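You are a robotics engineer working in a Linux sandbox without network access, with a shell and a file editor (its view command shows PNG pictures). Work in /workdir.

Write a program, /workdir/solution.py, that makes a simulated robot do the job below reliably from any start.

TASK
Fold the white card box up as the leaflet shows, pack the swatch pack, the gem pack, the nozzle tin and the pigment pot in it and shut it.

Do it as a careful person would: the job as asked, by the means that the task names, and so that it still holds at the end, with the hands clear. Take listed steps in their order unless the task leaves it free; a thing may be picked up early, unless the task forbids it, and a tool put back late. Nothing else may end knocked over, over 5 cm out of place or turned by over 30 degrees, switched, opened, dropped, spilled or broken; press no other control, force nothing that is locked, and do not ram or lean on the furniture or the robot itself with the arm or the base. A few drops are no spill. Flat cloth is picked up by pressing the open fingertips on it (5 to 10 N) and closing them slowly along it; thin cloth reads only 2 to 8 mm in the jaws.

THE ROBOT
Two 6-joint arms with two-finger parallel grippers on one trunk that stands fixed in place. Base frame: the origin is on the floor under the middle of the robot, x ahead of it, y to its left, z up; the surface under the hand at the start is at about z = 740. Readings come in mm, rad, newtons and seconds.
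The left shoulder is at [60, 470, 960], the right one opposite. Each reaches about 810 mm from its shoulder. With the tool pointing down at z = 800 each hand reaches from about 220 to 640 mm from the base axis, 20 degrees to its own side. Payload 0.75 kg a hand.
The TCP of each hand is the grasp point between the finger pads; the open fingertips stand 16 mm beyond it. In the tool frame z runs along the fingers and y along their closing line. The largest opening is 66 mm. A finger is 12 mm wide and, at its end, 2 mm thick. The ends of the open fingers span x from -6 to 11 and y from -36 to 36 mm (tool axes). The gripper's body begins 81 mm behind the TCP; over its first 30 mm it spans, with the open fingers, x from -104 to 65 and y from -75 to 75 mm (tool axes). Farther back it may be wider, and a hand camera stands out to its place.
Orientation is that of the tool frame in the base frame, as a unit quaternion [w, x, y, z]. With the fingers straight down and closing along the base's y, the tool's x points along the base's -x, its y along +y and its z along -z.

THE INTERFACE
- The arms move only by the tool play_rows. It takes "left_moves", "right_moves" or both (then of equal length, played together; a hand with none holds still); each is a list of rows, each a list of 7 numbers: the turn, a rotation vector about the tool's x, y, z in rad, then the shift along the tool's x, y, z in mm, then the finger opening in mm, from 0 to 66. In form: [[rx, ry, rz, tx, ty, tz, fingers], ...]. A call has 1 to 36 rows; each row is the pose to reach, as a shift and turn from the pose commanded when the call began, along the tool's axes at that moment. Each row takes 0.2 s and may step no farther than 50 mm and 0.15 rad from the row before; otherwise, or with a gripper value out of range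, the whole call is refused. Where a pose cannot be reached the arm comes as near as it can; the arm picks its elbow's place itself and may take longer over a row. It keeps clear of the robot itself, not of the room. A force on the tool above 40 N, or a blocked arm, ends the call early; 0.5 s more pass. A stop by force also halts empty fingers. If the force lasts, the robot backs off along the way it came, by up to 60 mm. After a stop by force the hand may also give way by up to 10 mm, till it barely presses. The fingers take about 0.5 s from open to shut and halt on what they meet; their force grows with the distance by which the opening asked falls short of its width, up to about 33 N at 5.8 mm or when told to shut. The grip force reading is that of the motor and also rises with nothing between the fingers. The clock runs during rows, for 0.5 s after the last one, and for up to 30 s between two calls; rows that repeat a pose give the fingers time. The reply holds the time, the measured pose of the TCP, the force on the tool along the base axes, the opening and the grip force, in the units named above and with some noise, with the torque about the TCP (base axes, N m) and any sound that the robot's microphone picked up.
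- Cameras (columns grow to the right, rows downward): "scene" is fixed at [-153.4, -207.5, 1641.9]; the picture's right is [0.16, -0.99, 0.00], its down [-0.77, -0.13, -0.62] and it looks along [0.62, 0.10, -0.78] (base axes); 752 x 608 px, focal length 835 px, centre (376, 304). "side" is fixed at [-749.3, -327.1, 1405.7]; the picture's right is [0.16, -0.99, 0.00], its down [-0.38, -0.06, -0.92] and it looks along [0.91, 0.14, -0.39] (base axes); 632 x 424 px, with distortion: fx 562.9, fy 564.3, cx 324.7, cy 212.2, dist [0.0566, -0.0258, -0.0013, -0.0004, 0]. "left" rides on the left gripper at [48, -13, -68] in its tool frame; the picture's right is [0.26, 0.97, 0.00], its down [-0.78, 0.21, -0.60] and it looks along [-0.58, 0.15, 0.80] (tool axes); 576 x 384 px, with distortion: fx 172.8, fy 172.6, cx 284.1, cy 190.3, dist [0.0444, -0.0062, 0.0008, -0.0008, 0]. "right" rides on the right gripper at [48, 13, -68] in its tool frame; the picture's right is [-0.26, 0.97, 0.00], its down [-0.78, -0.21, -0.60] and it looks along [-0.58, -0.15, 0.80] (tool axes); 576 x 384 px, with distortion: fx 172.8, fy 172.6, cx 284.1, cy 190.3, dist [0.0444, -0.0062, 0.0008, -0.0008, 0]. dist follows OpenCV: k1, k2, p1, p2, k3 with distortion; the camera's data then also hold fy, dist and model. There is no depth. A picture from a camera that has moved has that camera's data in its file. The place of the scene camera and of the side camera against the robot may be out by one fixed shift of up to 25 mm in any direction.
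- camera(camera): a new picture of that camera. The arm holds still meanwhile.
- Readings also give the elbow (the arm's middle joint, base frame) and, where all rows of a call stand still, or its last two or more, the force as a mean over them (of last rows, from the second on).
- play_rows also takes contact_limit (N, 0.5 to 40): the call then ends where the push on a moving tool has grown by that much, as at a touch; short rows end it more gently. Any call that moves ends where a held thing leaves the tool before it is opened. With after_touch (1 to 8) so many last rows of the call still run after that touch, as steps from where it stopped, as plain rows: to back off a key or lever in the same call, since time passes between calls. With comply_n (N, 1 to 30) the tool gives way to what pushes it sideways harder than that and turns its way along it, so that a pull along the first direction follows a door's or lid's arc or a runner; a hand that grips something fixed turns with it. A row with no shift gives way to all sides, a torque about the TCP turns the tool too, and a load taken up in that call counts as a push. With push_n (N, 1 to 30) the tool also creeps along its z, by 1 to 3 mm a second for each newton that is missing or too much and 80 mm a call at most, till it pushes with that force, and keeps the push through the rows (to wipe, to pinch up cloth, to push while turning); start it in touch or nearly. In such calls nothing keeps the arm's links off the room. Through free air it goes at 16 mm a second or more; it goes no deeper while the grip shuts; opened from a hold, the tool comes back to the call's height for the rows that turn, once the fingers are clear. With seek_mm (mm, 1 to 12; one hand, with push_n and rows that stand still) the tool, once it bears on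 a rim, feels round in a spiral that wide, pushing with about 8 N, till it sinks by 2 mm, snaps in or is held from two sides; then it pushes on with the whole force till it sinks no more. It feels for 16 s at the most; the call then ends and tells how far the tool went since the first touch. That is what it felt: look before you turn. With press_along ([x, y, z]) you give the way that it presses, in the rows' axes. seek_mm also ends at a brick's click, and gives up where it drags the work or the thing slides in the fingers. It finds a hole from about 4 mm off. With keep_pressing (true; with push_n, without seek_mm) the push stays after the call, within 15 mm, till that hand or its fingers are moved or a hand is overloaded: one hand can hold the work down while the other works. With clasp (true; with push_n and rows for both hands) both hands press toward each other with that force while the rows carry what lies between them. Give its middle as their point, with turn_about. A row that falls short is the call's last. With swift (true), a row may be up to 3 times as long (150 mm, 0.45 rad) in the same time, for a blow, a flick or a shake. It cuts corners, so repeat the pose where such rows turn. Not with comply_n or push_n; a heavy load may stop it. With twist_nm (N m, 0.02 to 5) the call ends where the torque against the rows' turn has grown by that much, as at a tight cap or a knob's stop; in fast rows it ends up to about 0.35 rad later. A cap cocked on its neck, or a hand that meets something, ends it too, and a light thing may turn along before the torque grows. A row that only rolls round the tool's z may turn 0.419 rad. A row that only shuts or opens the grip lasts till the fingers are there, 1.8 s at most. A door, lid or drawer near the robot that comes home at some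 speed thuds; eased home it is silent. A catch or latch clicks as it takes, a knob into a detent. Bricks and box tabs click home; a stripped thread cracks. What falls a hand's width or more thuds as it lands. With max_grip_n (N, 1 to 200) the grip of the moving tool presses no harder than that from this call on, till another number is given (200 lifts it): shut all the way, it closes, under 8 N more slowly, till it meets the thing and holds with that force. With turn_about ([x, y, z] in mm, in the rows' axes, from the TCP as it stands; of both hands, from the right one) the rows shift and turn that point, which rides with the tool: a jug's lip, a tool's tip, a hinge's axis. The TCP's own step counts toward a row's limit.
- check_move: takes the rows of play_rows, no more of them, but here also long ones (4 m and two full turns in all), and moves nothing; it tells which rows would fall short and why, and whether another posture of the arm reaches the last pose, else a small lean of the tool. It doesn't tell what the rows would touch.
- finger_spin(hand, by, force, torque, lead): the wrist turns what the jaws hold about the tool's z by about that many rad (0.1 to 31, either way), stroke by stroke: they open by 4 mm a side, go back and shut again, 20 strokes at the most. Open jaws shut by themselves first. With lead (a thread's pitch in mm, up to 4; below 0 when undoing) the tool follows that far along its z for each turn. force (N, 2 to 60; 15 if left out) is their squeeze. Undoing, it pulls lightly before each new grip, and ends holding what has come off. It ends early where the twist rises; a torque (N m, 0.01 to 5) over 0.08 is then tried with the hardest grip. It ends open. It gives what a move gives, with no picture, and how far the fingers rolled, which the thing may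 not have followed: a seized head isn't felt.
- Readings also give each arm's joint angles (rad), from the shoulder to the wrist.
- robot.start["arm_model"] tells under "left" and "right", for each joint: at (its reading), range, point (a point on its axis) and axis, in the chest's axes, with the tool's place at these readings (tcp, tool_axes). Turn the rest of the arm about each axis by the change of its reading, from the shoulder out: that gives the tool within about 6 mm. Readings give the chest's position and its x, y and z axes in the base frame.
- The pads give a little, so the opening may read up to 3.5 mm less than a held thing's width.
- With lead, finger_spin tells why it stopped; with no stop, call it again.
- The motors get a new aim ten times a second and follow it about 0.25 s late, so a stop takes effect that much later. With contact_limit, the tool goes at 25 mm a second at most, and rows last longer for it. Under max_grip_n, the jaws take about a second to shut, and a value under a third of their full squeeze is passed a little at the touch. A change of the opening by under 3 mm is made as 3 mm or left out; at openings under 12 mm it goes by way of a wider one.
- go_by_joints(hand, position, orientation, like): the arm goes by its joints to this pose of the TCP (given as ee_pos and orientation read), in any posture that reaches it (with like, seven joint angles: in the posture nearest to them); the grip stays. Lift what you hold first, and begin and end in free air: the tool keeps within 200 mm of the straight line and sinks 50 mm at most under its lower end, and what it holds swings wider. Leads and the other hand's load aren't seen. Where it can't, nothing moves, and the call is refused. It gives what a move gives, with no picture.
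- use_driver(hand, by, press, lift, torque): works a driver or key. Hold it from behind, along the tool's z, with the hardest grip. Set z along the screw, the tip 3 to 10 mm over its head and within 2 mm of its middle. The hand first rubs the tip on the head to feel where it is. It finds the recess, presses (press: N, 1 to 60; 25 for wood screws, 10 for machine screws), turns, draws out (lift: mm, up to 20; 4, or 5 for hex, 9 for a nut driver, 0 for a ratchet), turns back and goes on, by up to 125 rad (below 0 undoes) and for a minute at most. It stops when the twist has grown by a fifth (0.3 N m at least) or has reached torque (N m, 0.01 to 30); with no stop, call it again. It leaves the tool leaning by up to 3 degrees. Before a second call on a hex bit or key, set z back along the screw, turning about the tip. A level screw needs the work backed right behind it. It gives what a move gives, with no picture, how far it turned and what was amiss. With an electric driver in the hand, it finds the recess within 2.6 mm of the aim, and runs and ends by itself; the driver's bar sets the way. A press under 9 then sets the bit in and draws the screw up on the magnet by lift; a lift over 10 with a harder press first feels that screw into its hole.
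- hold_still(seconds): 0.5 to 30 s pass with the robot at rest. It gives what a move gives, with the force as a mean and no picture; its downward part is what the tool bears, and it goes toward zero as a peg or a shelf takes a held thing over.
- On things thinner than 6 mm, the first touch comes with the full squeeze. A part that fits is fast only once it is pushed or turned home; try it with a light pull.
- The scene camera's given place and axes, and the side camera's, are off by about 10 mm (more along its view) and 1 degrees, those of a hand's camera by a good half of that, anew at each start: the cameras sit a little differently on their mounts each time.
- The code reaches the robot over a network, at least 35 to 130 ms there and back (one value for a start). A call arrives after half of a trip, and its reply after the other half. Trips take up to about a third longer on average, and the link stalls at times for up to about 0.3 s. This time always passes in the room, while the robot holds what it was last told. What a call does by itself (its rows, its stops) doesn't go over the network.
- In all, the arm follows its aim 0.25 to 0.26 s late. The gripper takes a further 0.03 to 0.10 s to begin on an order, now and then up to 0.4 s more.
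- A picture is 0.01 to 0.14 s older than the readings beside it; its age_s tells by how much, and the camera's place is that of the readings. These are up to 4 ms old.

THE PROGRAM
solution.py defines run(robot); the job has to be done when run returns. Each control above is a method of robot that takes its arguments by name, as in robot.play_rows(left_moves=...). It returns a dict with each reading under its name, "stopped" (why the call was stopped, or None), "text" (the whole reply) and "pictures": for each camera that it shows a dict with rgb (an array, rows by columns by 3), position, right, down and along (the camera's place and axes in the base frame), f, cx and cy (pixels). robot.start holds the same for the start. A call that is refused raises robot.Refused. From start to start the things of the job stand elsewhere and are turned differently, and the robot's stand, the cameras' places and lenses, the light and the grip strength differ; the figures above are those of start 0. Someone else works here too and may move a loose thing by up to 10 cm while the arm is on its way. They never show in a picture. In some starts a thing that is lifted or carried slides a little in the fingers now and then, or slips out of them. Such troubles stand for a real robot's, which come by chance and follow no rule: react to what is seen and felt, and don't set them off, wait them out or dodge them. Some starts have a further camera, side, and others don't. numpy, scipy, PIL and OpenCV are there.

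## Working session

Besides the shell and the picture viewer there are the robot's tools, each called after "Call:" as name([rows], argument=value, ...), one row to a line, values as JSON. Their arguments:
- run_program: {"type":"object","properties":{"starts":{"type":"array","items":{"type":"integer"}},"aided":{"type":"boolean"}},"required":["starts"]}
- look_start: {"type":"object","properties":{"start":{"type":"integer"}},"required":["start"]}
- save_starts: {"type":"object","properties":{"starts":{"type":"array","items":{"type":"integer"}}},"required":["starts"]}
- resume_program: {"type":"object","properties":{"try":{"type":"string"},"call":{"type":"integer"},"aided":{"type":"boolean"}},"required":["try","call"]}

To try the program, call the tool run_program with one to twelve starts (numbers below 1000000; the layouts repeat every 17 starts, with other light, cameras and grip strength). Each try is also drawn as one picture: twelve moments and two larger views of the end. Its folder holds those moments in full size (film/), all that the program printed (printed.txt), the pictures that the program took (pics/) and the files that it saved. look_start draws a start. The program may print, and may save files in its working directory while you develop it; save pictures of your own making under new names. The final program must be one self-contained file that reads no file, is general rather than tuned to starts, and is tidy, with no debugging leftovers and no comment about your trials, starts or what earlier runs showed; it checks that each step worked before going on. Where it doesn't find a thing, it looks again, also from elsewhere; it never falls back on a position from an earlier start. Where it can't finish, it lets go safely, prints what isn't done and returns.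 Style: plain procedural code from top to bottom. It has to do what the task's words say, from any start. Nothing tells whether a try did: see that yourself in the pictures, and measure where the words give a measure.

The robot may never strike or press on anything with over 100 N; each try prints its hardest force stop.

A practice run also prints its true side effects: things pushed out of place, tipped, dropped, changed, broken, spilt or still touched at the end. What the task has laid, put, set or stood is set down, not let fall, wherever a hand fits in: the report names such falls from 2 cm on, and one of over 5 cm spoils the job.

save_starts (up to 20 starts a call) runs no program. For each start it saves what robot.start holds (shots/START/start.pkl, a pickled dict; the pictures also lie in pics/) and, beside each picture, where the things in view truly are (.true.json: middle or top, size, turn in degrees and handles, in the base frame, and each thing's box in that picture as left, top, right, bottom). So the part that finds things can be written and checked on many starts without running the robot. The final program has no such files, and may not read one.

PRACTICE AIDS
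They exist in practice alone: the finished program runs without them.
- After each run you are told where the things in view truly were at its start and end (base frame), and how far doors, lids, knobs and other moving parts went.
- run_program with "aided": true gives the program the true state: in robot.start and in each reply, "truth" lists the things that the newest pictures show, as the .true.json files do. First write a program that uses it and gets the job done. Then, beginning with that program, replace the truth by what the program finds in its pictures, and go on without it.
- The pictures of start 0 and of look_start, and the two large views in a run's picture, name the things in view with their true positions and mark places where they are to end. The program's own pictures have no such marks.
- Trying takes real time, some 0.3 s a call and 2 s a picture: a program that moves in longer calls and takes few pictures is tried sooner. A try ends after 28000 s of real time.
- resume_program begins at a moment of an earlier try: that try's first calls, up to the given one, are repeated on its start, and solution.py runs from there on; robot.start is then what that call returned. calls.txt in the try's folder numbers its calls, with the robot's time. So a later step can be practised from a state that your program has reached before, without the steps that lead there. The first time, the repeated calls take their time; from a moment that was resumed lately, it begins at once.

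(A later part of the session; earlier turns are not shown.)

```bash
cd /workdir && cat src/ctl.py src/plan.py src/look.py
```

```text
# ---------------------------------------------------------------- moving the arms

SAG = np.array([0, 3.5, 1.4, 17.0, 25.0, 0]) * 1e-3
BAND = np.array([3.5, 2.0, 4.0, 3.0, 3.5, 3.5]) * 1e-3
BAND_LOAD = np.array([0, 2.4, 1.3, 0, 0, 0]) * 1e-3
RUN_UP = np.array([8, 24, 12, 10, 10, 10]) * 1e-3
GIVE = np.array([4.0, 4.5, 2.5, 15.0, 10.0, 0]) * 1e-6
S = SimpleNamespace()


class Trouble(Exception):
    """A step that did not work."""


class Stuck(Exception):
    """A step that did not work however often it was tried."""


def begin(robot):
    """Set up what is known: the arms' state, and nothing yet of the room."""
    S.robot, S.reading, S.clicks, S.arm = robot, robot.start, 0, {}
    for h in SIDE:
        q = read_q(robot.start, h)
        S.arm[h] = SimpleNamespace(q=q, aim=q, cmd=read_pose(robot.start, h), way=np.zeros(6), bias=np.zeros(6), off=np.zeros(6),
                                   push=np.zeros(3), grip=66.0, mount=MOUNT[h], adrift=True)
    S.B, S.ang, S.fast, S.trusted = shift(740 * UP), dict(FLAT), set(), False
    S.items, S.packed, S.held = {}, set(), None
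    S.leaflet, S.walls, S.slack = np.zeros((0, 3)), np.zeros((0, 4)), 0.0


def note(r):
    S.reading = r
    S.clicks += str(r.get('heard')).count('click')
    for h, a in S.arm.items():
        a.q = read_q(r, h)
    return r


def wait(seconds):
    note(S.robot.hold_still(seconds=seconds))


def where(h):
    """The true pose of a tool."""
    return fk(h, S.arm[h].q + S.arm[h].off)


def aimed(h):
    """The true pose that a tool was last sent to."""
    return fk(h, S.arm[h].aim + S.arm[h].off)


def joints_for(h, T, near=None):
    a = S.arm[h]
    q = ik(h, T, (a.aim if near is None else near) + a.off)
    if q is None or (q - a.off < Q_LO).any() or (q - a.off > Q_HI).any():
        raise Trouble('the %s hand cannot reach %s' % (h, np.round(T[:3, 3])))
    return q - a.off


def order(h, q, way):
    """The joint command that brings the soft, sticky arm to q when it comes from the given way."""
    g, push = gravity(h, q), jac(h, q)[:3].T @ S.arm[h].push
    return q - SAG * g + (BAND + BAND_LOAD * np.abs(g - push / 1000)) * way - S.arm[h].bias + GIVE * push


def anchor(h, q):
    """Go to q by joints, which makes the commanded pose known exactly."""
    a = S.arm[h]
    T = fk(h, order(h, q, np.zeros(6)))
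    x, y, z, w = Rot.from_matrix(T[:3, :3]).as_quat()
    note(S.robot.go_by_joints(hand=h, position=T[:3, 3].tolist(), orientation=[w, x, y, z], like=np.insert(q, 2, 0).tolist()))
    a.cmd, a.aim, a.way, a.adrift = T, q, np.zeros(6), False


def play(paths, grips=None, ramp=1, **options):
    """Play joint paths {hand: [q, ...]} together, with openings {hand: mm or [mm, ...]}."""
    plans = {}
    for h, path in paths.items():
        a = S.arm[h]
        grip = (grips or {}).get(h, a.grip)
        grip = list(grip) if np.ndim(grip) else [grip] * len(path)
        qs, plan = [a.aim] + list(path), []
        for i in range(1, len(qs)):
            ahead = qs[min(i + 1, len(qs) - 1)]
            a.way = np.clip(a.way + (qs[i] + ahead - 2 * qs[i - 1]) / 0.002, -1, 1)
            plan.append((fk(h, np.clip(order(h, qs[i], a.way), Q_LO, Q_HI)), float(grip[i - 1])))
        plans[h], a.aim, a.grip = plan, qs[-1], grip[-1]
    count = max(len(p) for p in plans.values())
    steps = [{h: p[min(i, len(p) - 1)] for h, p in plans.items()} for i in range(count)]
    while steps:
        steps = short_rows(steps, ramp)
        part, steps, ramp = steps[:36], steps[36:], 1
        rows = {h + '_moves': [dlog(inv(S.arm[h].cmd) @ s[h][0]).tolist() + [s[h][1]] for s in part] for h in part[0]}
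        r = note(S.robot.play_rows(**rows, **options))
        fault = r['stopped'] or next((k + ' ' + r[k] for k in r if 'out of reach' in k), None)
        for h in part[0]:
            S.arm[h].cmd = part[-1][h][0]
        if r['stopped']:
            kept = {h: (a.cmd, a.grip) for h, a in S.arm.items()}
            for h, a in S.arm.items():
                a.cmd, a.adrift = fk(h, a.q), True
            if 'held thing' in fault and not S.held:
                steps = [{**kept, **s} for s in part[int(re.search(r'row (\d+)', fault + ' row 36')[1]) - 1:] + steps] or [kept]
                continue
        if fault:
            for h in part[0]:
                S.arm[h].aim, S.arm[h].push, S.arm[h].adrift = S.arm[h].q, np.zeros(3), True
            raise Trouble(fault)


def short_rows(steps, ramp):
    """Cut steps {hand: (pose, opening)} into rows that the robot takes, the first into `ramp` at least."""
    rows, last = [], {h: a.cmd for h, a in S.arm.items()}
    for step in steps:
        moves = {h: dlog(inv(last[h]) @ T) for h, (T, _) in step.items()}
        n = int(max(max(np.linalg.norm(d[:3]) / 0.14, np.linalg.norm(d[3:]) / 47) for d in moves.values())) + (1 if rows else ramp)
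        rows += [{h: (last[h] @ dpose(d * (k + 1) / n), step[h][1]) for h, d in moves.items()} for k in range(n)]
        last = {h: T for h, (T, _) in step.items()}
    return rows


def move(h, poses, step=20.0, widths=None, **options):
    """Take the fingertips straight from pose to pose, `step` mm a row, with an opening for each pose."""
    poses = [poses] if np.ndim(poses) == 2 else poses
    path, grips, q, A, before = [], [], S.arm[h].aim, aimed(h), S.arm[h].grip
    for T, width in zip(poses, np.broadcast_to(before if widths is None else widths, len(poses))):
        a, b, w = apply(A, TIP), apply(T, TIP), turn_of(A[:3, :3].T @ T[:3, :3])
        n = int(max(np.linalg.norm(b - a) / step, np.linalg.norm(w) / min(0.12, step / 60))) + 1
        for f in np.arange(1, n + 1) / n:
            R = A[:3, :3] @ turn(w * f)
            q = joints_for(h, pose(R, a + (b - a) * f - R @ TIP), q)
            path.append(q)
            grips.append(before + (width - before) * f)
        A, before = T, width
    play({h: path}, {h: grips}, **options)


def set_grip(h, width, force=200):
    play({h: [S.arm[h].aim]}, {h: width}, max_grip_n=force)


def lean(h, force):
    """Make a hand that is in touch push with about this force (base frame, N), without sliding."""
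    S.arm[h].push = np.asarray(force, float)
    play({h: [S.arm[h].aim]})


def settle(h, tol=1.5, tries=3):
    """In free air: back off a little and come again, allowing for the miss, till the fingertips are where they were sent."""
    a = S.arm[h]
    for _ in range(tries):
        miss = apply(where(h), TIP) - apply(aimed(h), TIP)
        if np.hypot(miss[0], miss[1]) < tol and abs(miss[2]) < 3:
            return
        if np.linalg.norm(miss) > 13:
            raise Trouble('something is in the way of the %s hand' % h)
        a.bias = a.bias + a.q - a.aim
        play({h: [a.aim - RUN_UP * np.where(a.way < 0, -1, 1)] * 2 + [a.aim] * 2})


def swing(goals, grips=None):
    """Move by joints to {hand: q}, or through {hand: [q, ...]}."""
    paths = {}
    for h, stops in goals.items():
        S.arm[h].bias = np.zeros(6)
        stops, paths[h] = [S.arm[h].aim] + list(np.atleast_2d(stops)), []
        for p, q in zip(stops, stops[1:]):
            v = jac(h, (p + q) / 2) @ (q - p)
            n = int(max(np.linalg.norm(v[:3]) / 36, np.linalg.norm(v[3:]) / 0.125, np.abs(q - p).max() / 0.15)) + 1
            paths[h] += [p + (q - p) * (i + 1) / n for i in range(n)]
    play(paths, grips)

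# ---------------------------------------------------------------- choosing postures that fit

BODY = np.array([[[-24, -76, -96], [26, 76, -71]], [[-138, -25, -133], [15, 25, -93]], [[20, -29, -88], [64, 29, -54]], [[-28, -28, -232], [28, 28, -96]]], float)
PARK = np.array([0.35, -0.35, 1.85, 0.0, 1.55, 0.35])
PLATFORM_X, PLATFORM_Z = 186.0, 862.0
BODY_DOTS = np.concatenate([block_dots(lo, hi) for lo, hi in BODY])
FINGER_DOTS = np.array([[x0 + (x1 - x0) * f, 2 + 26 * f, 16 - 70 * f] for x0, x1 in ((-1.4, -26), (8.5, 26)) for f in (0.25, 0.5, 0.75, 1)])


def carry(T, P):
    """Points P of the frames T (..., 4, 4) in the base frame."""
    return P @ np.swapaxes(T[..., :3, :3], -1, -2) + T[..., None, :3, 3]


def hand_dots(T, width):
    fingers = FINGER_DOTS + np.multiply.outer(np.broadcast_to(width, T.shape[:-2]), [[0, 0.5, 0]])
    return np.concatenate([carry(T, BODY_DOTS), carry(T, fingers), carry(T, fingers * [1, -1, 1])], -2)


def gaps(T, width, dots):
    """For each tool pose, how near the points come to the hand's body and to its fingers."""
    if dots.size == 0 or T.size == 0:
        return np.full((2,) + T.shape[:-2], 99.0)
    x, y, z = np.moveaxis((dots - T[..., None, :3, 3]).astype(np.float32) @ T[..., :3, :3].astype(np.float32), -1, 0)
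    y = np.abs(y)
    body = np.min([np.maximum(np.maximum(np.abs(x - (a[0] + b[0]) / 2) - (b[0] - a[0]) / 2, y - b[1]),
                              np.abs(z - (a[2] + b[2]) / 2) - (b[2] - a[2]) / 2).min(-1) for a, b in BODY.tolist()], 0)
    y, up = y - np.asarray(width, np.float32)[..., None] / 2, np.minimum(16 - z, 68)
    finger = np.max([z - 16, -72 - z, 0.08 * up - y, 0.93 * (y - 2 - 0.39 * up), 0.95 * (x - 8.5 - 0.26 * up), 0.95 * (-1.4 - 0.36 * up - x)], 0)
    return np.array([body, finger.min(-1)])


def reach(h, T):
    """Joint angles for many tool poses, and for each how many mm it has to spare."""
    s = SIDE[h]
    w = T[..., :3, 3] - HAND * T[..., :3, 2] - shoulder(h)
    far = np.linalg.norm(w, axis=-1)
    e = np.arccos(np.clip((far ** 2 - UPPER ** 2 - FORE ** 2) / (2 * UPPER * FORE), -1, 1))
    a = np.arccos(w[..., 2] / far) - np.arctan2(FORE * np.sin(e), UPPER + FORE * np.cos(e))
    yaw = np.arctan2(w[..., 1], w[..., 0])
    F = Rot.from_euler('ZY', np.stack([yaw, a + e], -1).reshape(-1, 2)).as_matrix().reshape(w.shape + (3,))
    M = np.swapaxes(F, -1, -2) @ T[..., :3, :3]
    q = np.stack([s * yaw, a - BEND, e + BEND, s * np.arctan2(M[..., 1, 2], M[..., 0, 2]), np.arccos(np.clip(M[..., 2, 2], -1, 1)),
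                  s * np.arctan2(M[..., 2, 1], -M[..., 2, 0])], -1) - S.arm[h].off
    room = np.min([597 - far, 200 * (Q_HI[1] - 0.01 - q[..., 1]), 150 * (q[..., 4] - 0.2),
                   150 * np.minimum(Q_HI - q, q - Q_LO)[..., 2:].min(-1)], 0)
    return q, room


def forearm_dots(h, T):
    """Points along the forearm, from the wrist back, for tool poses T."""
    wrist = T[..., :3, 3] - HAND * T[..., :3, 2]
    w = wrist - shoulder(h)
    half = np.linalg.norm(w, axis=-1, keepdims=True) / 2
    elbow = shoulder(h) + w / 2 + unit(UP - unit(w) * unit(w)[..., 2:]) * np.sqrt(np.maximum(303 ** 2 - half ** 2, 0))
    return wrist[..., None, :] + (elbow - wrist)[..., None, :] * np.linspace(0, 0.6, 6)[:, None]


def arm_gaps(h, T, width, others, widths):
    """How much room is left between one arm at each of the poses T and the other arm at each of its poses."""
    own, far = hand_dots(T, width), forearm_dots(OTHER[h], others)
    hands = gaps(others[:, None], widths[:, None], own).min(0) - 10
    return np.min([hands, gaps(others[:, None], widths[:, None], forearm_dots(h, T))[0] - 58, gaps(T, width, far[:, None])[0] - 58], 0)


def room_dots(without=None):
    """Points on the things that no hand may touch."""
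    return np.concatenate([S.leaflet] + [apply(T, ITEMS[name]) for name, T in S.items.items() if name != without])


def fixed_gap(P):
    """How far sets of points keep from the robot's platform and from the walls."""
    walls = -(P @ S.walls[:, :3].T + S.walls[:, 3]).max(-1, initial=-99)
    return np.minimum(np.maximum(P[..., 0] - PLATFORM_X, P[..., 2] - PLATFORM_Z), walls).min(-1)


def leaflet_gap(h, T):
    """How far the forearm keeps from the leaflet at tool poses T."""
    return np.minimum(cKDTree(S.leaflet).query(forearm_dots(h, T), distance_upper_bound=200)[0].min(-1), 200) - 55


def leeway(h, T, width, dots, touched=None):
    """The least margins (reach, table, platform, things) of paths T (count, steps, 4, 4); the fingers may meet `touched`."""
    q, room = reach(h, T)
    margins = np.full((len(T), 4), -99.0)
    margins[:, 0] = room.min(1) - S.slack - 500 * (np.abs(np.diff(q, axis=1, prepend=q[:, :1])).max((1, 2)) > 2)
    ok = margins[:, 0] > 0
    if ok.any():
        P = hand_dots(T[ok], width[ok])
        margins[ok, 1] = P[..., :len(BODY_DOTS), 2].min((1, 2)) - S.B[2, 3] - 7
        margins[ok, 2] = np.minimum(fixed_gap(P), leaflet_gap(h, T[ok])).min(1) - S.slack
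    ok = margins[:, :3].min(1) > 0
    margins[ok, 3] = 99
    for k in range(T.shape[1]):
        body, finger = gaps(T[ok, k], width[ok, k], dots[k] if isinstance(dots, list) else dots)
        margins[ok, 3] = np.min([margins[ok, 3], body - 4, 2 * finger], 0)
        if touched is not None:
            margins[ok, 3] = np.minimum(margins[ok, 3], gaps(T[ok, k], width[ok, k], touched[k])[0] - 2)
        ok &= margins[:, 3] > 0
    return margins


def strain(margins):
    """A cost that grows as margins run out."""
    return np.where(margins > 0, np.exp(-np.maximum(margins, 0) / 10), 50 - margins).sum(-1)


def stance(tilt, lean, flip):
    """Fingers down and closing along x, then tilted along y and leaned toward +x (degrees)."""
    return ry(np.radians(lean)) @ rx(np.radians(tilt)) @ np.array([[0, flip, 0], [flip, 0, 0], [0, 0, -1.0]])


def on_tip(R, point, across=0.0, down=-UP):
    """The tool pose with the lower corner of a fingertip (`across` along the tool's y) at a point."""
    corner = TIP + [5 * np.clip(8 * (down @ R[:, 0]), -1, 1), across, 0]
    return pose(R, np.asarray(point, float) - R @ corner)


def option(h, poses, widths, cost=0.0, **more):
    return SimpleNamespace(hand=h, T=np.array(poses), width=np.broadcast_to(widths, len(poses)).astype(float), cost=cost, **more)


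def ranked(options, dots, touched=None):
    """The options that fit, the roomiest first."""
    for h in SIDE:
        own = [o for o in options if o.hand == h]
        if own:
            margins = leeway(h, np.array([o.T for o in own]), np.array([o.width for o in own]), dots, touched)
            for o, m in zip(own, margins):
                o.margins, o.score = m, o.cost + strain(m)
    return sorted([o for o in options if o.score < 50], key=lambda o: o.score)


def best(options, dots, what, check=bool):
    found = next(filter(check, ranked(options, dots)[:25]), None)
    if not found:
        raise Trouble('no posture fits to ' + what)
    return found


def holds(spots, widths, near=None):
    """Ways to press the fingertips down on spots of the box (its own frame)."""
    out = []
    for h in SIDE:
        home = apply(inv(S.B), shoulder(h))
        for way in np.arctan2(home[1], home[0]) + np.radians([-75, -50, -25, 0, 25, 50, 75]):
            for tilt, flip in product((8, 18, 28, 38), (1, -1)):
                R = rz(way + np.pi / 2) @ stance(tilt, 0, flip)
                for T in [S.B @ on_tip(R, spot) for spot in spots]:
                    cost = tilt / 150 + (0 if near is None else np.linalg.norm((T[:3, 3] - near)[:2]) / 250)
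                    out += [option(h, [shift(70 * UP) @ T, T], width, cost + 0.25 * k) for k, width in enumerate(widths)]
    return out


def best_pair(workers, holders, what, shy=0.0):
    """The best way to work with one hand while the other holds."""
    pick, least = None, 50
    for w in workers[:40]:
        others = [o for o in holders if o.hand != w.hand and o.score + w.score < least][:600]
        if others:
            gap = arm_gaps(w.hand, w.T, w.width, np.array([o.T[-1] for o in others]), np.array([o.width[-1] for o in others])).min(1)
            total = w.score + np.array([o.score for o in others]) + 1.5 * strain(gap[:, None]) + shy * np.exp(-gap / 20)
            if total.min() < least:
                pick, least = (w, others[total.argmin()]), total.min()
    if pick is None:
        raise Trouble('no two postures fit to ' + what)
    return pick


def viewpoints(dots, tilts, shapes=({},)):
    """Tool poses from which a hand's camera sees these points past its fingers, the best first."""
    target, options = dots.mean(0), []
    for h in SIDE:
        home, lens = np.arctan2(*(shoulder(h) - target)[1::-1]), S.lens[h]
        for (way, tilt), roll in product([(0, 0)] + list(product((-70, -25, 25, 70), tilts)), range(0, 360, 30)):
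            R = rz(home + np.radians(way + 90)) @ stance(tilt, 0, 1) @ rz(np.radians(roll))
            for far in (220, 280, 350, 440):
                T = pose(R, target - R @ (MOUNT[h][:3, 3] + far * unit([-0.15, 0, 1])))
                seen = np.nan_to_num(pixels(lens['open'], project(lens, T @ S.arm[h].mount, dots))).mean()
                options.append(option(h, [T], 66, 2.5 * (1 - seen) + far / 300 + tilt / 100))
    found = [o for o in ranked(options, np.concatenate([*map(raised_dots, shapes), room_dots()])) if min(o.margins[3] - 20, *o.margins[1:3]) > 20]
    for o in found:
        o.q, o.eye = reach(o.hand, o.T[0])[0], apply(o.T[0], MOUNT[o.hand][:3, 3])
    return found


def clearances(h, path, width):
    """The room along a joint path: from platform and walls, the leaflet, the other arm, the table, things, and of what is held."""
    T, other = np.array([fk(h, q + S.arm[h].off) for q in path]), OTHER[h]
    dots, P, widths = np.concatenate([raised_dots(), room_dots(S.held)]), hand_dots(T, width), np.full(len(T), width)
    room = [fixed_gap(P) + 10, np.minimum(gaps(T, widths, S.leaflet).min(0) - 25, leaflet_gap(h, T)),
            arm_gaps(h, T, widths, aimed(other)[None], np.array([S.arm[other].grip]))[0] + 10,
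            P[..., 2].min(1) - S.B[2, 3] - 25, gaps(T, widths, dots).min(0)]
    if S.held:
        room.append(cKDTree(dots).query(carry(T @ S.in_hand, ITEMS[S.held]))[0].min(1))
    return np.array(room)


def stopovers(h, q):
    """Postures above q, beside it and drawn back from it, through which a way may lead."""
    T = fk(h, q + S.arm[h].off)
    inward = unit((shoulder(h) - T[:3, 3]) * [1, 1, 0])
    steps = [z * UP + d * inward for z, d in product((25, 60, 120), (0, 40, 100, 170))] + [-d * T[:3, 2] for d in (50, 110)]
    steps += [z * UP + d * np.cross(UP, inward) for z, d in product((50, 150), (-70, 70))]
    stops, room = reach(h, np.array([shift(step) @ T for step in steps]))
    return list(stops[room > 0]) + [np.r_[q[0] + aside, PARK[1:5], roll] for aside, roll in ((0, q[0]), (0, q[5]), (0.3, q[5]), (-0.3, q[5]))]


def route(h, ends, width):
    """The shortest way by joints between two postures that clears everything, and the room of each kind that it lacks."""
    need = np.minimum(clearances(h, ends, width).min(1, keepdims=True), 22) - 4
    stops = np.array(ends + stopovers(h, ends[0]) + stopovers(h, ends[1]) + [PARK])
    stops = stops[(clearances(h, stops, width) > need).all(0)]
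    cost, lack = np.abs(stops[:, None] - stops) @ [3, 3, 2, 1, 1, 0.7] + 0.3, {}
    while True:
        onward, way = dijkstra(cost, indices=1, return_predecessors=True)[1], [0]
        while way[-1] != 1:
            way.append(onward[way[-1]])
        legs = list(zip(way, way[1:]))
        if all(leg in lack for leg in legs):
            return stops[way[1:]], np.max([lack[leg] for leg in legs], 0)
        for i, j in [leg for leg in legs if leg not in lack]:
            path = np.linspace(stops[i], stops[j], 3 + int(16 * np.abs(stops[i] - stops[j]).max()))
            lack[i, j] = lack[j, i] = np.maximum(need - clearances(h, path, width), 0).max(1)
            cost[[i, j], [j, i]] += 3 * lack[i, j].sum()


def approachable(o):
    """Whether a hand gets from its parking place to the first pose of an option, past the platform, the walls and the leaflet."""
    return route(o.hand, [PARK, reach(o.hand, o.T[0])[0]], o.width[0])[1][:2].max() < 4


def travel(h, T, width=None):
    """Swing a hand through free air to a pose or to joint angles."""
    a = S.arm[h]
    if a.adrift:
        with suppress(S.robot.Refused):
            anchor(h, a.aim)
    width = a.grip if width is None else width
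    stops, lack = route(h, [a.aim, reach(h, T)[0] if T.ndim == 2 else T], width)
    if lack[:3].max() > 15:
        raise Trouble('no way is free for the %s hand' % h)
    swing({h: stops}, {h: width})


def park(h):
    if np.abs(S.arm[h].aim - PARK).max() > 0.01:
        travel(h, PARK)

# ---------------------------------------------------------------- looking

OVERVIEW = np.array([[0.8, -0.2, 1.75, 0, 1.85, 0.8], [0.8, -0.05, 1.6, 0, 1.5, 0.8], [0.65, 0.15, 1.35, 0, 1.25, 0.55]])


def overview(aside=0.0):
    """Pictures of the whole table from high above it."""
    pics = []
    for h in SIDE:
        park(OTHER[h])
        for q in OVERVIEW:
            travel(h, q + aside * np.array([1, 0, 0, -1, 0, 4]), 66)
            pics.append(take(h))
    return pics


def sight_in(count):
    """Calibrate both arms on the flat blank, with views from postures as unlike as may be."""
    options, fits = viewpoints(box_dots()[::3], (15, 30, 45)), []
    for h in SIDE:
        own = [o for o in options if o.hand == h][:250]
        park(OTHER[h])
        for k in range(count if own else 0):
            used = [v.q for v in S.views + fits if v.hand == h] + [PARK]
            o = max(own, key=lambda o: min(np.linalg.norm((o.q - q)[3:] * [1, 1.5, 0.7]) for q in used) - 0.8 * o.score)
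            travel(h, o.q, (66, 30)[k % 2])
            S.pics.append(take(h))
            fits.append(see_flat(S.pics[-1], S.B))
        S.mounts[h] = fit_mount(h, [p for p in S.pics if p['cam'] == h])
    taken = len(S.views) + len(fits)
    if (keep_views(fits) < 2.5).sum() < 0.7 * taken:
        raise Trouble('the views of the flat box do not agree')


def survey(aside):
    """Find the blank, the table, the leaflet and the items, and calibrate the arms."""
    S.pics = overview(aside)
    S.lens, S.mounts = {}, {}
    for h in SIDE:
        own = [p for p in S.pics if p['cam'] == h]
        S.mounts[h] = fit_mount(h, own)
        S.arm[h].mount = MOUNT[h] @ dpose(S.mounts[h][0])
        fingers = np.max([p['open'] for p in own], 0) * (np.arange(len(own[0]['open'])) < own[0]['cy'] + 25)[:, None]
        S.lens[h] = {**own[0], 'open': cv2.erode(fingers, np.ones((15, 15)), borderValue=0)}
    find_blank(S.pics)
    map_room(S.pics)
    sight_in(3)
    map_room(S.pics)
    note_items(S.pics, ITEMS)


def note_items(pics, names):
    """Take over the places of those of the items named that the pictures show beside the box."""
    box = cKDTree(box_dots()[:, :2])
    for name in names:
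        S.items.update({name: T for T in [T for T in find_item(name, pics) if box.query(T[:2, 3])[0] > 14][:1]})


def seek_item(name):
    for aside in (0.0, 0.15, -0.15):
        found = find_item(name, overview(aside))
        if found:
            S.items[name] = found[0]
            return
    raise Trouble('the %s is not to be seen' % name)


def sure(fit, ranges):
    return fit.share > 0.6 and max(fit.sd[:2]) < 1.5 and all(sum(fit.agree[n] for n in family([name])) >= 12 for name in ranges)


def look(ranges=None, shapes=({},), tilts=(12, 25, 40), least=1):
    """See where the box stands and how its creases are bent: about as in one of the shapes, those in `ranges` anywhere between two angles."""
    def likeliest(poses):
        fits = [see_box(pics, B, {**S.ang, **shape}, ranges) for B in poses for shape in shapes]
        return max(fits, key=lambda fit: support(pics, fit.B, fit.angles, list(PANELS)))
    ranges, pics = ranges or {}, []
    options = viewpoints(np.concatenate([box_dots()[::5]] + [box_dots([n]) for n in ranges]), tilts, shapes)
    for count in (1, 2, 3):
        if options:
            o = min(options, key=lambda o: o.score + 0.12 * np.abs(o.q - S.arm[o.hand].aim).sum())
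            park(OTHER[o.hand])
            travel(o.hand, o.q, 66)
            pics.append(take(o.hand))
            options = [p for p in options if np.linalg.norm(p.eye - o.eye) > 110]
            if count >= least or not options:
                fit = likeliest([S.B])
                if sure(fit, ranges):
                    break
    if not pics or fit.share < 0.5:
        pics += overview()
        fit = likeliest([S.B] + search_box(pics, 6))
        if fit.share < 0.4:
            raise Trouble('the box is not to be seen')
    moved = fit.B @ inv(S.B)
    S.items.update({name: moved @ S.items[name] for name in S.packed})
    S.B, S.ang = fit.B, fit.angles
    note_items(pics, [name for name in ITEMS if name not in S.packed])
    return pics


def check_box(h):
    """Make sure from close by that the box still stands where it was seen."""
    if not S.trusted:
        pic = take(h)
        e = edges_seen(pic, camera_pose(pic), frames(S.B, S.ang), list(PANELS), 9)
        if e.found.sum() < 0.35 * len(e.found) - 10:
            S.trusted = True
            raise Trouble('the box is not where it was')
```

```bash
cd /workdir && cat src/task.py src/job.py src/dev.py
```

```text
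# ---------------------------------------------------------------- coming down on things

def arrive(o, hover=8.0):
    """Come down from the first pose of an option to just over its second, and correct the sag there."""
    move(o.hand, shift(hover * UP) @ o.T[1], 12)
    settle(o.hand)


def press(o, force):
    """Set the fingertips down on the box."""
    travel(o.hand, o.T[0], o.width[0])
    check_box(o.hand)
    arrive(o)
    move(o.hand, shift(-UP) @ o.T[1], 2.5)
    lean(o.hand, -force * UP)


def lift_off(h, rise=70.0):
    S.arm[h].push = np.zeros(3)
    move(h, shift(6 * UP) @ aimed(h), 3)
    move(h, shift((rise - 6) * UP) @ aimed(h), 16)


def let_go():
    """Stop pushing, ease the jaws and lift whichever hand is low."""
    S.held = None
    for h, a in S.arm.items():
        a.push, a.bias, a.aim = np.zeros(3), np.zeros(6), a.q
        low = S.B[2, 3] + 110 - where(h)[2, 3]
        if low > 0:
            try:
                set_grip(h, min(S.reading[h + '_grip_width'] + 10, 66))
                lift_off(h, low + 10)
            except (Trouble, S.robot.Refused) as trouble:
                print('While letting go:', trouble)


# ---------------------------------------------------------------- carrying the items

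SLOTS = {'swatch pack': (-27, 32), 'gem pack': (-32, -32), 'nozzle tin': (29, -32), 'pigment pot': (35, 32)}
ITEM_GRIP = 9


def is_round(name):
    return np.ptp(ITEMS[name][:, 0]) < np.ptp(ITEMS[name][:, 1]) + 1


def plan_grasps(name):
    """Ways to take an item across its width."""
    width, options = np.ptp(ITEMS[name][:, 1]), []
    for h, yaw, tilt in product(SIDE, range(0, 360, 20 if is_round(name) else 180), (0, 10, -10, 20, -20, 30, -30, 40, -40)):
        R = rz(np.radians(yaw + 90)) @ stance(tilt, 0, 1)
        T = S.items[name] @ pose(R, 12.5 * UP - R @ [TIP[0], 0, 8])
        options += [option(h, [shift(85 * UP) @ T, T], min(width + gap, 66), abs(tilt) / 60 + 6 / gap, tilt=abs(tilt)) for gap in (26, 12)]
    return ranked(options, np.concatenate([raised_dots(), room_dots(name)]))


def plan_carry(name, goals):
    """How to take an item and set it down at one of the goals, each a pose and a cost."""
    width, at, grasps, options = np.ptp(ITEMS[name][:, 1]), S.items[name], plan_grasps(name), []
    for g in [g for kind in product(SIDE, range(0, 41, 10)) for g in [g for g in grasps if (g.hand, g.tilt) == kind][:3]]:
        for goal, cost in goals:
            T, rise = goal @ inv(at) @ g.T[1], 72 if goal[2, 3] > S.B[2, 3] + 1 else 40
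            options.append(option(g.hand, [shift(rise * UP) @ T, T], width + 11, g.score + cost, grasp=g, goal=goal))
    return best(options, np.concatenate([raised_dots(), room_dots(name)]), 'carry the ' + name, lambda o: approachable(o) and approachable(o.grasp))


def hover_over(name, plan):
    """Hold a hand over an item and look at it, till it is seen where it was expected; gives the plan for it as it lies."""
    for _ in range(4):
        o, before = plan(), S.items[name]
        park(OTHER[o.hand])
        travel(o.hand, o.grasp.T[0], 66)
        found = find_item(name, [take(o.hand)])
        if not found:
            seek_item(name)
            continue
        off = place_of(before)[2] - place_of(found[0])[2]
        S.items[name] = found[0] @ pose(rz(off if is_round(name) else np.pi * np.round(off / np.pi)), [0, 0, 0])
        if np.linalg.norm((S.items[name] - before)[:3, 3]) < 15:
            o = plan()
            park(OTHER[o.hand])
            travel(o.hand, o.grasp.T[0], o.grasp.width[0])
            return o
    raise Trouble('the %s does not show from close by' % name)


def plan_draw(name):
    """How to draw an item over the table, with the fingertips on its top, to where it lies nearer and freer."""
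    at, options = S.items[name], []
    others = cKDTree(np.concatenate([box_dots(), room_dots(name)])[:, :2])
    for step in np.pad(COMPASS, ((0, 0), (0, 1))) * 90:
        P = np.array([apply(shift(step * f) @ at, ITEMS[name]) for f in np.linspace(0, 1, 7)])
        room = np.minimum(others.query(P[..., :2])[0], on_table(P)).min(1)
        if room.min() > min(room[0], 10) - 2:
            for o in holds([apply(inv(S.B) @ at, ITEMS[name][:, 2].max() * UP)], [0]):
                cost = o.cost + np.linalg.norm(at[:3, 3] + step - shoulder(o.hand)) / 40 + 3 * np.exp(-room[-1] / 20)
                options.append(option(o.hand, [*o.T, shift(step) @ o.T[1]], 0, cost, grasp=o, goal=shift(step) @ at))
    return best(options, np.concatenate([raised_dots(), room_dots(name)]), 'reach the ' + name)


def draw_item(name):
    o = hover_over(name, lambda: plan_draw(name))
    arrive(o)
    move(o.hand, shift(-UP) @ o.T[1], 2.5)
    lean(o.hand, -4 * UP)
    move(o.hand, shift(-UP) @ o.T[2], 6)
    S.items[name] = o.goal
    lift_off(o.hand)


def carry_item(name, goals):
    """Pick an item up and set it down at one of the goals; one that the jaws cannot get at is first drawn out."""
    if not plan_grasps(name):
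        draw_item(name)
    o = hover_over(name, lambda: plan_carry(name, goals()))
    h, grasp, width = o.hand, o.grasp, np.ptp(ITEMS[name][:, 1])
    arrive(grasp, 24)
    move(h, grasp.T[1], 5)
    set_grip(h, 0, ITEM_GRIP)
    if not width - 8 < S.reading[h + '_grip_width'] < width + 4:
        raise Trouble('the %s is not in the jaws' % name)
    S.held, S.in_hand = name, inv(where(h)) @ S.items[name]
    S.in_hand[1, 3] = 0
    over, down = shift(o.goal[:3, 3] - apply(o.T[1], S.in_hand[:3, 3])) @ o.T
    try:
        lift_off(h, over[2, 3] - down[2, 3])
        travel(h, over)
        if o.goal[2, 3] > S.B[2, 3] + 1:
            check_box(h)
        arrive(option(h, [over, down], 0), 26)
        if S.reading[h + '_grip_width'] < width - 8:
            raise Trouble('the %s has slipped' % name)
        move(h, shift(-2 * UP) @ down, 4)
    except Trouble:
        if S.reading[h + '_grip_width'] > width - 8:
            put_back(h, grasp)
        raise
    S.held, S.items[name] = None, o.goal
    set_grip(h, o.width[0])
    lift_off(h, over[2, 3] - down[2, 3])


def put_back(h, grasp):
    lift_off(h, max(grasp.T[0][2, 3] - aimed(h)[2, 3], 10))
    travel(h, grasp.T[0])
    move(h, grasp.T[1], 6)


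def free_places(name, keep_off, nearer=0.0):
    """Poses on the bare table for an item, clear of the points given and of all other things."""
    spots = GRID[::3, ::3].reshape(-1, 3) * [1, 1, 0] + S.B[2, 3] * UP
    room = [cKDTree(P[:, :2]).query(spots[:, :2])[0] - spare for P, spare in ((keep_off, 25), (room_dots(name), 0), (S.leaflet, 30))]
    room = np.min(room + [on_table(spots) + 15, spots[:, 0] - PLATFORM_X - 30], 0) - ITEMS[name][:, 0].max() - 22
    goals, trip = [], np.linalg.norm(spots - S.items[name][:3, 3], axis=1) / 500 + np.maximum(np.abs(spots[:, 1]) - 500, 0) / 150
    for h in SIDE:
        far = np.linalg.norm((spots - shoulder(h))[:, :2], axis=1)
        cost = np.maximum(far - 520 + nearer, 0) / 70 + trip + np.exp(-room / 20)
        for k in [k for k in np.argsort(cost) if room[k] > 0 and 300 < far[k] < 720][:25]:
            home = np.arctan2(*(spots[k] - shoulder(h))[1::-1])
            goals += [(box_pose([*spots[k, :2], home + a, spots[k, 2]]), cost[k]) for a in np.radians(np.arange(0, 360, 45 if is_round(name) else 90))]
    return goals


def clear_way(places, margin, later=()):
    """Set aside the items that lie where the box is to stand or to pass, if may be also clear of where it is to go later."""
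    soon, ever = [np.concatenate([apply(box_pose(x) @ inv(S.B), box_dots()) for x in row]) for row in (places, [*places, *later])]
    tree = cKDTree(soon[:, :2])
    for name in [n for n in ITEMS if n not in S.packed]:
        def goals():
            return free_places(name, ever) + [(T, cost + 2) for T, cost in free_places(name, soon) * bool(later)]
        persist(lambda: tree.query(apply(S.items[name], ITEMS[name])[:, :2])[0].min() > margin,
                lambda: carry_item(name, goals), None, 'the %s lies in the way' % name)


def in_box(name):
    """Whether an item lies on the floor of the box, clear of where the wings and the flap come down."""
    P = apply(inv(S.B) @ S.items[name], ITEMS[name])
    return bool(-72 < P[:, 0].min() and P[:, 0].max() < 62 and np.abs(P[:, 1]).max() < 78)


def pack(name):
    """Put an item into its place in the box, by way of a handier place where one grip will not do."""
    def slot():
        u, v = SLOTS[name]
        behind = [apply(inv(S.B) @ S.items[n], ITEMS[n])[:, 0].max() for n in S.packed if SLOTS[n][1] == v]
        u = min(max([u] + [end + ITEMS[name][:, 0].max() + 6 for end in behind]), u + 6)
        return [(S.B @ pose(rz(np.radians(a)), [u, v, CARD]), 0.0) for a in range(0, 360, 20 if is_round(name) else 180)]
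    if not plan_grasps(name):
        return draw_item(name)
    try:
        plan_carry(name, slot())
    except Trouble:
        return carry_item(name, lambda: free_places(name, box_dots(), 100))
    carry_item(name, slot)
    pics = look()
    found = find_item(name, pics) or find_item(name, look(least=2))
    if found:
        S.items[name] = found[0]
    if in_box(name):
        S.packed.add(name)


# ---------------------------------------------------------------- sliding the box

HANDY = np.array([402.0, 5.0, np.radians(92)])
BASE_SPOTS = [(u, v, CARD) for u in (-35, -10, 15, 35) for v in (-44, -22, 0, 22, 44)]


def toward(goal):
    step = np.r_[goal[:3], S.B[2, 3]] - place_of(S.B)
    step[2] = (step[2] + np.pi) % (2 * np.pi) - np.pi
    return step


def standing_room(places):
    """For poses of the box, how far it keeps from the leaflet and the walls, and how far its base lies within the table."""
    own, T = apply(inv(S.B), box_dots()[::2]), np.array([box_pose(x) for x in places])
    P = carry(T, own)
    walls = -(P @ S.walls[:, :3].T + S.walls[:, 3]).max((1, 2), initial=-99)
    return np.minimum(cKDTree(S.leaflet).query(P)[0].min(1), walls), on_table(carry(T, prism(SQUARE * [55, 80], 0))).min(1)


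def standing_places():
    """Poses in which the box stands free between the arms, the handiest first."""
    places = np.array([[*HANDY + [x, y, np.radians(a)], S.B[2, 3]] for x, y, a in product(range(-70, 41, 10), range(-105, 61, 15), range(-36, 37, 6))])
    clear, borne = standing_room(places)
    cost = (((places[:, :3] - HANDY) / [20, 35, 0.25]) ** 2).sum(1) + 8 * np.exp(-clear / 25) + 3 * np.exp(-borne / 12)
    return [places[k] for k in np.argsort(cost) if clear[k] > 20 and borne[k] > 0]


def plan_slide(goal):
    """The hands' paths for the next leg toward a pose, and the poses on the way: one hand shifts the box, two also turn it."""
    now, step = place_of(S.B), toward(goal)
    inside = [(73, 0, 56.5)] if S.packed else [(35, 0, CARD), (0, 0, CARD), (20, 40, CARD), (20, -40, CARD)] + [(105, 0, CARD)] * (S.ang['front wall'] < 3)
    on_lid = [(u, v, CARD) for u in (-215, -170) for v in (-30, 0, 30)] * (S.ang['back wall'] < 6)
    shares = [(1, 1), (0.5, 0.5)] * bool(abs(step[2]) > 0.04) + [(0.6, 0), (0.3, 0)] * bool(abs(step[2]) > 0.04 and np.hypot(*step[:2]) > 30)
    for along, round_ in shares + [(1, 0)] * bool(np.hypot(*step[:2]) > 6) + [(0, 0.5)] * bool(abs(step[2]) > 0.1):
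        places = [now + step * [along, along, round_, 0] * f for f in np.linspace(0, 1, 6)]
        clear, borne = standing_room(places)
        if clear.min() < min(clear[0], 14) - 3 or borne.min() < min(borne[0], 0) - 25:
            continue
        moves = [box_pose(x) @ inv(S.B) for x in places]
        dots, found = [np.concatenate([apply(D, raised_dots()), S.leaflet]) for D in moves[:1] + moves], []
        for spots in [inside] + [on_lid] * bool(round_):
            options = [option(o.hand, [o.T[0]] + [D @ o.T[1] for D in moves], 0, o.cost - abs(apply(inv(S.B), o.T[1, :3, 3])[0]) / 200 * round_)
                       for o in holds(spots, [0])]
            found.append(ranked(options, dots))
        if all(found) and not round_:
            return found[0][:1], places
        pairs = [(a.score + b.score + 1.5 * strain(arm_gaps(h, a.T[1:], a.width[1:], b.T[1:], b.width[1:]).diagonal().min(keepdims=True) - 15), a, b)
                 for h in SIDE for a in [o for o in found[0] if o.hand == h][:12] for b in [o for o in found[-1] if o.hand != h][:12]]
        score, *pair = min(pairs, key=lambda p: p[0], default=[99])
        if score < 50:
            return pair, places
    raise Trouble('no way fits to slide the box')


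def slide_leg(goal):
    """Press the fingertips on the box and slide it toward a pose."""
    hands, places = plan_slide(goal)
    clear_way(places, 30, [places[-1] + (toward(goal) - toward(places[-1])) * f for f in np.linspace(0.2, 1, 5)])
    if len(hands) == 1:
        park(OTHER[hands[0].hand])
    else:
        park(hands[1].hand)
    for o in hands:
        press(o, 8)
    start = {o.hand: where(o.hand)[:3, 3] - aimed(o.hand)[:3, 3] for o in hands}
    rows = int(max(np.linalg.norm(o.T[2, :3, 3] - o.T[1, :3, 3]) for o in hands) / 6) + 1
    play({o.hand: [joints_for(o.hand, shift(-UP) @ A @ dpose(dlog(inv(A) @ T) * (k + 1) / rows))
                   for A, T in zip(o.T[1:], o.T[2:]) for k in range(rows)] for o in hands})
    play({h: [joints_for(h, shift((miss - where(h)[:3, 3] + aimed(h)[:3, 3]) * [1, 1, 0]) @ aimed(h))] for h, miss in start.items()}, ramp=3)
    moved = box_pose(places[-1]) @ inv(S.B)
    S.items.update({name: moved @ S.items[name] for name in S.packed})
    S.B = moved @ S.B
    for o in hands:
        lift_off(o.hand)


def slide(goal, near=7.0):
    persist(lambda: np.hypot(*toward(goal)[:2]) < near and abs(toward(goal)[2]) < 0.05, lambda: slide_leg(goal), {}, 'the box does not slide into place', 8)


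def feasible(plan, place):
    """Whether a step could be planned with the box at a pose, with some room to spare."""
    kept = S.B, S.items
    S.B, S.items, S.slack = box_pose(place), {}, 5.0
    try:
        return bool(plan())
    except Trouble:
        return False
    finally:
        (S.B, S.items), S.slack = kept, 0.0


def fitted(plan):
    """Plan a step, first sliding the box to where the arms can do it if need be."""
    clear_way([place_of(S.B)], 25)
    try:
        return plan()
    except Trouble:
        places = standing_places()
    for _ in range(30):
        if places and feasible(plan, places[0]):
            slide(places[0])
            clear_way([place_of(S.B)], 45)
            break
        places = [x for x in places if np.linalg.norm((x - places[0])[:3] / [14, 20, 0.13]) > 1]
    return plan()


def attempt(action):
    """Whether an action ran to its end; if not, the hands let go."""
    try:
        action()
        S.trusted = False
        return True
    except (Trouble, S.robot.Refused) as trouble:
        print('Trying again:', trouble)
        let_go()
        return False


def persist(done, action, ranges, failure, tries=5):
    """Repeat an action, and unless it worked and `ranges` is None a look at the box, till it is done."""
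    for _ in range(tries):
        if done():
            return
        if not attempt(action) or ranges is not None:
            look(ranges)
    if not done():
        raise Stuck(failure)

# ---------------------------------------------------------------- the job

def find_everything():
    for h in SIDE:
        anchor(h, PARK)
    for aside in (0.0, 0.12, -0.12):
        try:
            survey(aside)
            break
        except Trouble as trouble:
            print('Looking again:', trouble)
    else:
        raise Trouble('the cameras do not show the flat box')
    for name in ITEMS:
        if name not in S.items:
            seek_item(name)


def centre_blank():
    """Slide the blank between the arms and finish the calibration there."""
    def calibrate_here():
        S.views = [v for v in S.views if v.place == 0]
        S.places = [S.places[0], place_of(S.B)]
        sight_in(4)
        S.pics = []
    places = standing_places()
    if not places:
        raise Trouble('there is no room to fold the box')
    slide(places[0], 12)
    persist(lambda: not S.pics, calibrate_here, None, 'the arms cannot be calibrated', 3)


def fold_sides():
    for name in SIDES:
        stand_up(name, 80, 155)


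def fold_ears():
    for name in EARS:
        persist(lambda: S.ang[name] > 72, lambda: fold_ear(name), {name: (-30, 130), PANELS[name].parent: (50, 100)}, 'the %s does not stay in' % name)


def fold_front():
    persist(lambda: S.ang['front wall'] > 28, raise_front, {'front wall': (0, 70), 'inner wall': (0, 45)}, 'the front wall does not stay up', 6)
    for _ in range(4):
        for name in SIDES:
            persist(lambda: S.ang[name] > 77, lambda: lay_over(name, 93), {name: (50, 100)}, 'the %s does not stay up' % name)
        if attempt(lock_front):
            return look()
        look(None, [dict(zip(FRONT, a)) for a in ((50, 5, 22), (52, 45, 25), (52, 15, 60), (52, 40, 62), (88, 55, 118))], least=2)
    raise Stuck('the front wall does not lock')


def fold_lid():
    for name in WINGS:
        stand_up(name, 85, 162)
    stand_up('lid flap', 56, 105)
    persist(lambda: S.ang['back wall'] + S.ang['lid'] > 14, raise_lid, {'back wall': (0, 60)}, 'the lid does not stay up')


def pack_items():
    for name in ITEMS:
        persist(lambda: name in S.packed, lambda: pack(name), None, 'the %s is not in the box' % name, 6)


def shut_box():
    sprung = [{'back wall': a, 'lid': b, 'lid flap': S.ang['lid flap']} for a, b in ((25, 2), (45, 20), (55, 45), (72, 55), (86, 70))]
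    for _ in range(6):
        tucked = S.ang['back wall'] + S.ang['lid'] > 164
        attempt(press_lid if tucked else shut_lid)
        look(None, sprung + [{'back wall': 88, 'lid': 91, 'lid flap': 87}], (25, 40), 2)
        if tucked and S.ang['back wall'] + S.ang['lid'] > 176.5:
            return
    raise Stuck('the lid does not stay shut')


STEPS = [('find the box and the items', find_everything), ('bring the box within reach', centre_blank), ('fold up the sides', fold_sides),
         ('fold in the ears', fold_ears), ('fold and lock the front wall', fold_front), ('fold the wings, the flap and the lid', fold_lid),
         ('pack the four items', pack_items), ('shut the box', shut_box)]


def run(robot):
    begin(robot)
    for k, (_, step) in enumerate(STEPS):
        try:
            step()
        except (Stuck, Trouble, robot.Refused) as trouble:
            let_go()
            print('Stopped: %s. Not done: %s.' % (trouble, '; '.join(what for what, _ in STEPS[k:])))
            return
    for h in SIDE:
        park(h)
    print('The box is folded, packed and shut.')

import pickle, os, time, traceback, builtins
def print(*a):
    with open('out.txt','a') as f: builtins.print(*a,file=f)
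np.set_printoptions(precision=1, suppress=True, linewidth=200)
LOG=[]
SHORT={'right side':'S+','left side':'S-','right front ear':'F+','left front ear':'F-','right back ear':'B+','left back ear':'B-','front wall':'fw','wall top':'top','inner wall':'in','back wall':'bw','lid':'lid','right lid wing':'W+','left lid wing':'W-','lid flap':'flap'}
def fmt(v,d=0): return ','.join('%.*f'%(d,x) for x in v)
def pl(x): return fmt(np.array(x[:3])*[1,1,57.3])
class Spy:
    def __init__(s,robot,n=0): s.r=robot; s.start=robot.start; s.Refused=robot.Refused; s.n=n; s.truth={}; s.fresh={}; s.see(robot.start)
    def see(s,r):
        for t in r.get('truth') or []: k=t['name'].replace('white card box ',''); s.truth[k]=s.fresh[k]=t
    def __getattr__(s,k):
        def f(**kw):
            s.n+=1
            try: r=getattr(s.r,k)(**kw)
            except s.Refused as e: print('   ## refused',s.n,k,str(e)[:150]); raise
            for a in r:
                if 'out of reach' in a or not any(w in a for w in ('left','right','chest','clock','stopped','text','pictures','truth','taken','head pan','stops so far')): print('   ##',s.n,a,str(r[a])[:90])
            if r.get('stopped') and ('held thing' not in r['stopped'] or S.held): print('   ##',s.n,r['stopped'][:90])
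            if k=='camera': s.see(r)
            LOG.append(dict(n=s.n,call=k,kw=kw if k=='camera' else None,r={a:b for a,b in r.items() if a not in('pictures','text')},arm={h:dict(vars(a)) for h,a in S.arm.items()},B=S.B,ang=dict(S.ang),items=dict(S.items),fast=set(S.fast),packed=set(S.packed),ranges=getattr(S,'ranges',None),by=[x.name for x in traceback.extract_stack()[-6:-1]]))
            return r
        return f
def mark(name):
    wait(0.5); pickle.dump((S.robot.n,{k:v for k,v in vars(S).items() if k!='robot'}),open('state_%s.pkl'%name,'wb')); pickle.dump(LOG,open('log.pkl','wb'))
    open('state_%s.key'%name,'w').write('%.1f %s'%(S.reading['clock'],S.reading['left_ee_pos']))
    print('== %s call %d t %.0f'%(name,S.robot.n,S.reading['clock']))
def restore(robot,path):
    n,d=pickle.load(open(path,'rb')); vars(S).update(d); S.robot=Spy(robot,n)
def box_err():
    b=S.robot.truth.get('white card box')
    if not b: return ''
    d=place_of(S.B)-[*b['centre'][:2],np.radians(b['yaw']-90),740]; d[2]=(d[2]+np.pi)%(2*np.pi)-np.pi
    return 'err '+fmt(d[:3]*[1,1,57.3])+(' TILT %d'%b['tilt'] if b['tilt']>1 else '')
def peek(tag='',cams=('scene',)):
    S.robot.fresh={}
    for c in cams: S.robot.camera(camera=c)
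    t=S.robot.fresh; b=t.get('white card box')
    print('  [%d] %s:'%(S.robot.n,tag),b and fmt([*b['centre'],(b['yaw']-90)%360,b['tilt']]),' '.join('%s=%d'%(s,t[k]['now']) for k,s in SHORT.items() if k in t and abs(t[k]['now'])>1))
def ang(cam,*names):
    S.robot.fresh={}; S.robot.camera(camera=cam); t=S.robot.fresh; b=t.get('white card box')
    return ' '.join('%s=%.1f'%(s,t[k]['now']) for k,s in SHORT.items() if k in t and s in names)+(' box %d %d %d %d'%(*b['centre'],(b['yaw']-90)%360) if b else '')
def tell(h,tag=''):
    Bi=inv(S.B); a=apply(Bi@where(h),TIP); print('   ',S.robot.n,tag,h[0],fmt(a),'miss',fmt(a-apply(Bi@aimed(h),TIP),1),'F',fmt(Bi[:3,:3]@S.reading[h+'_wrist_force']),'w%.0f f%.0f'%(S.reading[h+'_grip_width'],S.reading[h+'_finger_force']))
def item_errs():
    t=S.robot.truth
    return ' '.join('%s %s'%(k[:3],fmt(T[:2,3]-t[k]['centre'][:2])+(':%d'%((np.degrees(place_of(T)[2])-t[k]['yaw']+90)%180-90) if 'pack' in k else '')) for k,T in S.items.items() if k in t)
def hook(name,after=None,before=None):
    f=globals()[name]
    def g(*a,**k):
        if before: before(*a,**k)
        r=f(*a,**k)
        if after: after(r,*a,**k)
        return r
    globals()[name]=g
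SHOWN={}
def after_look(pics,ranges=None,*a,**k):
    t=S.robot.fresh; out=[]
    for n,s in SHORT.items():
        v=t[n]['now'] if n in t else np.nan
        if n in (ranges or {}) or abs(S.ang[n]-v)>4 or abs(v-SHOWN.get(n,0))>3: out.append('%s=%.0f/%.0f'%(s,S.ang[n],v)); SHOWN[n]=v
    print('    look[%d] n%d %s %s %s'%(S.robot.n,len(pics),pl(place_of(S.B)),box_err(),' '.join(out)))
def before_look(ranges=None,*a,**k): S.robot.fresh={}; S.ranges=ranges or {}
hook('look',after_look,before_look)
def said(n): return lambda *a,**k: print('  [%d] %s %s'%(S.robot.n,n,' '.join(SHORT.get(x,str(x)) for x in a if isinstance(x,(str,int)))))
for n in 'nip_up lay_over fold_ear raise_front lock_front raise_lid shut_lid press_lid carry_item draw_item slide_leg seek_item overview'.split(): hook(n,None,said(n))
hook('keep_views',lambda r,fits: print('    views',' '.join('%s%d/%d'%(f.hand[0],f.agree,f.count) for f in fits),'| res',fmt(r,1),box_err(),'z%.1f'%S.B[2,3]))
hook('survey',lambda *a: print('    items',item_errs(),'| leaflet',fmt(S.leaflet[10]),'walls',len(S.walls)))
hook('hover_over',lambda o,name,p: print('    hover',o.hand[0],item_errs().partition(name[:3])[2].split(' ')[1:2],'to',fmt(o.goal[:3,3])))
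def steps(last=99):
    for k,(what,step) in list(enumerate(STEPS))[S.first:last]:
        step(); mark(str(k+1))
    if last>=len(STEPS):
        for h in SIDE: park(h)
def harness(robot,body,src=None):
    import glob
    if robot.start['clock']>0:
        d='/workdir/runs/%s/log.pkl'%src[0]; L=pickle.load(open(d,'rb')); i=[e['n'] for e in L].index(src[1])
        states=[(pickle.load(open(f,'rb')),f) for f in glob.glob(d[:-7]+'state_[0-9].pkl')]
        (n,st),f=max([s for s in states if s[0][0]<=src[1]],key=lambda s:s[0][0])
        vars(S).update(st); S.first=int(f[-5]); S.robot=Spy(robot,src[1])
        if n<src[1]:
            e,nx=L[i],L[min(i+1,len(L)-1)]
            assert e['call'] in('camera','hold_still')
            S.arm={h:SimpleNamespace(**a) for h,a in e['arm'].items()}
            S.B,S.ang,S.items,S.fast=nx['B'],dict(nx['ang']),dict(nx['items']),set(nx['fast']); S.packed=set(nx.get('packed',S.packed))
            note(next(x['r'] for x in L[i::-1] if 'left_ee_pos' in x['r']))
        pickle.dump((src[1],{k:v for k,v in vars(S).items() if k!='robot'}),open('state_%d.pkl'%S.first,'wb'))
        print('from',src,'step',S.first+1)
    else: begin(Spy(robot)); S.first=0
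    try: body()
    except Exception as e:
        print('FAIL',repr(e)[:200],' < '.join('%s:%d'%(f.name,f.lineno) for f in traceback.extract_tb(e.__traceback__)[::-1] if f.name not in('g','f','<lambda>'))[:400]); mark('fail')
    pickle.dump(LOG,open('log.pkl','wb')); builtins.print(open('out.txt').read()[-60:])
```

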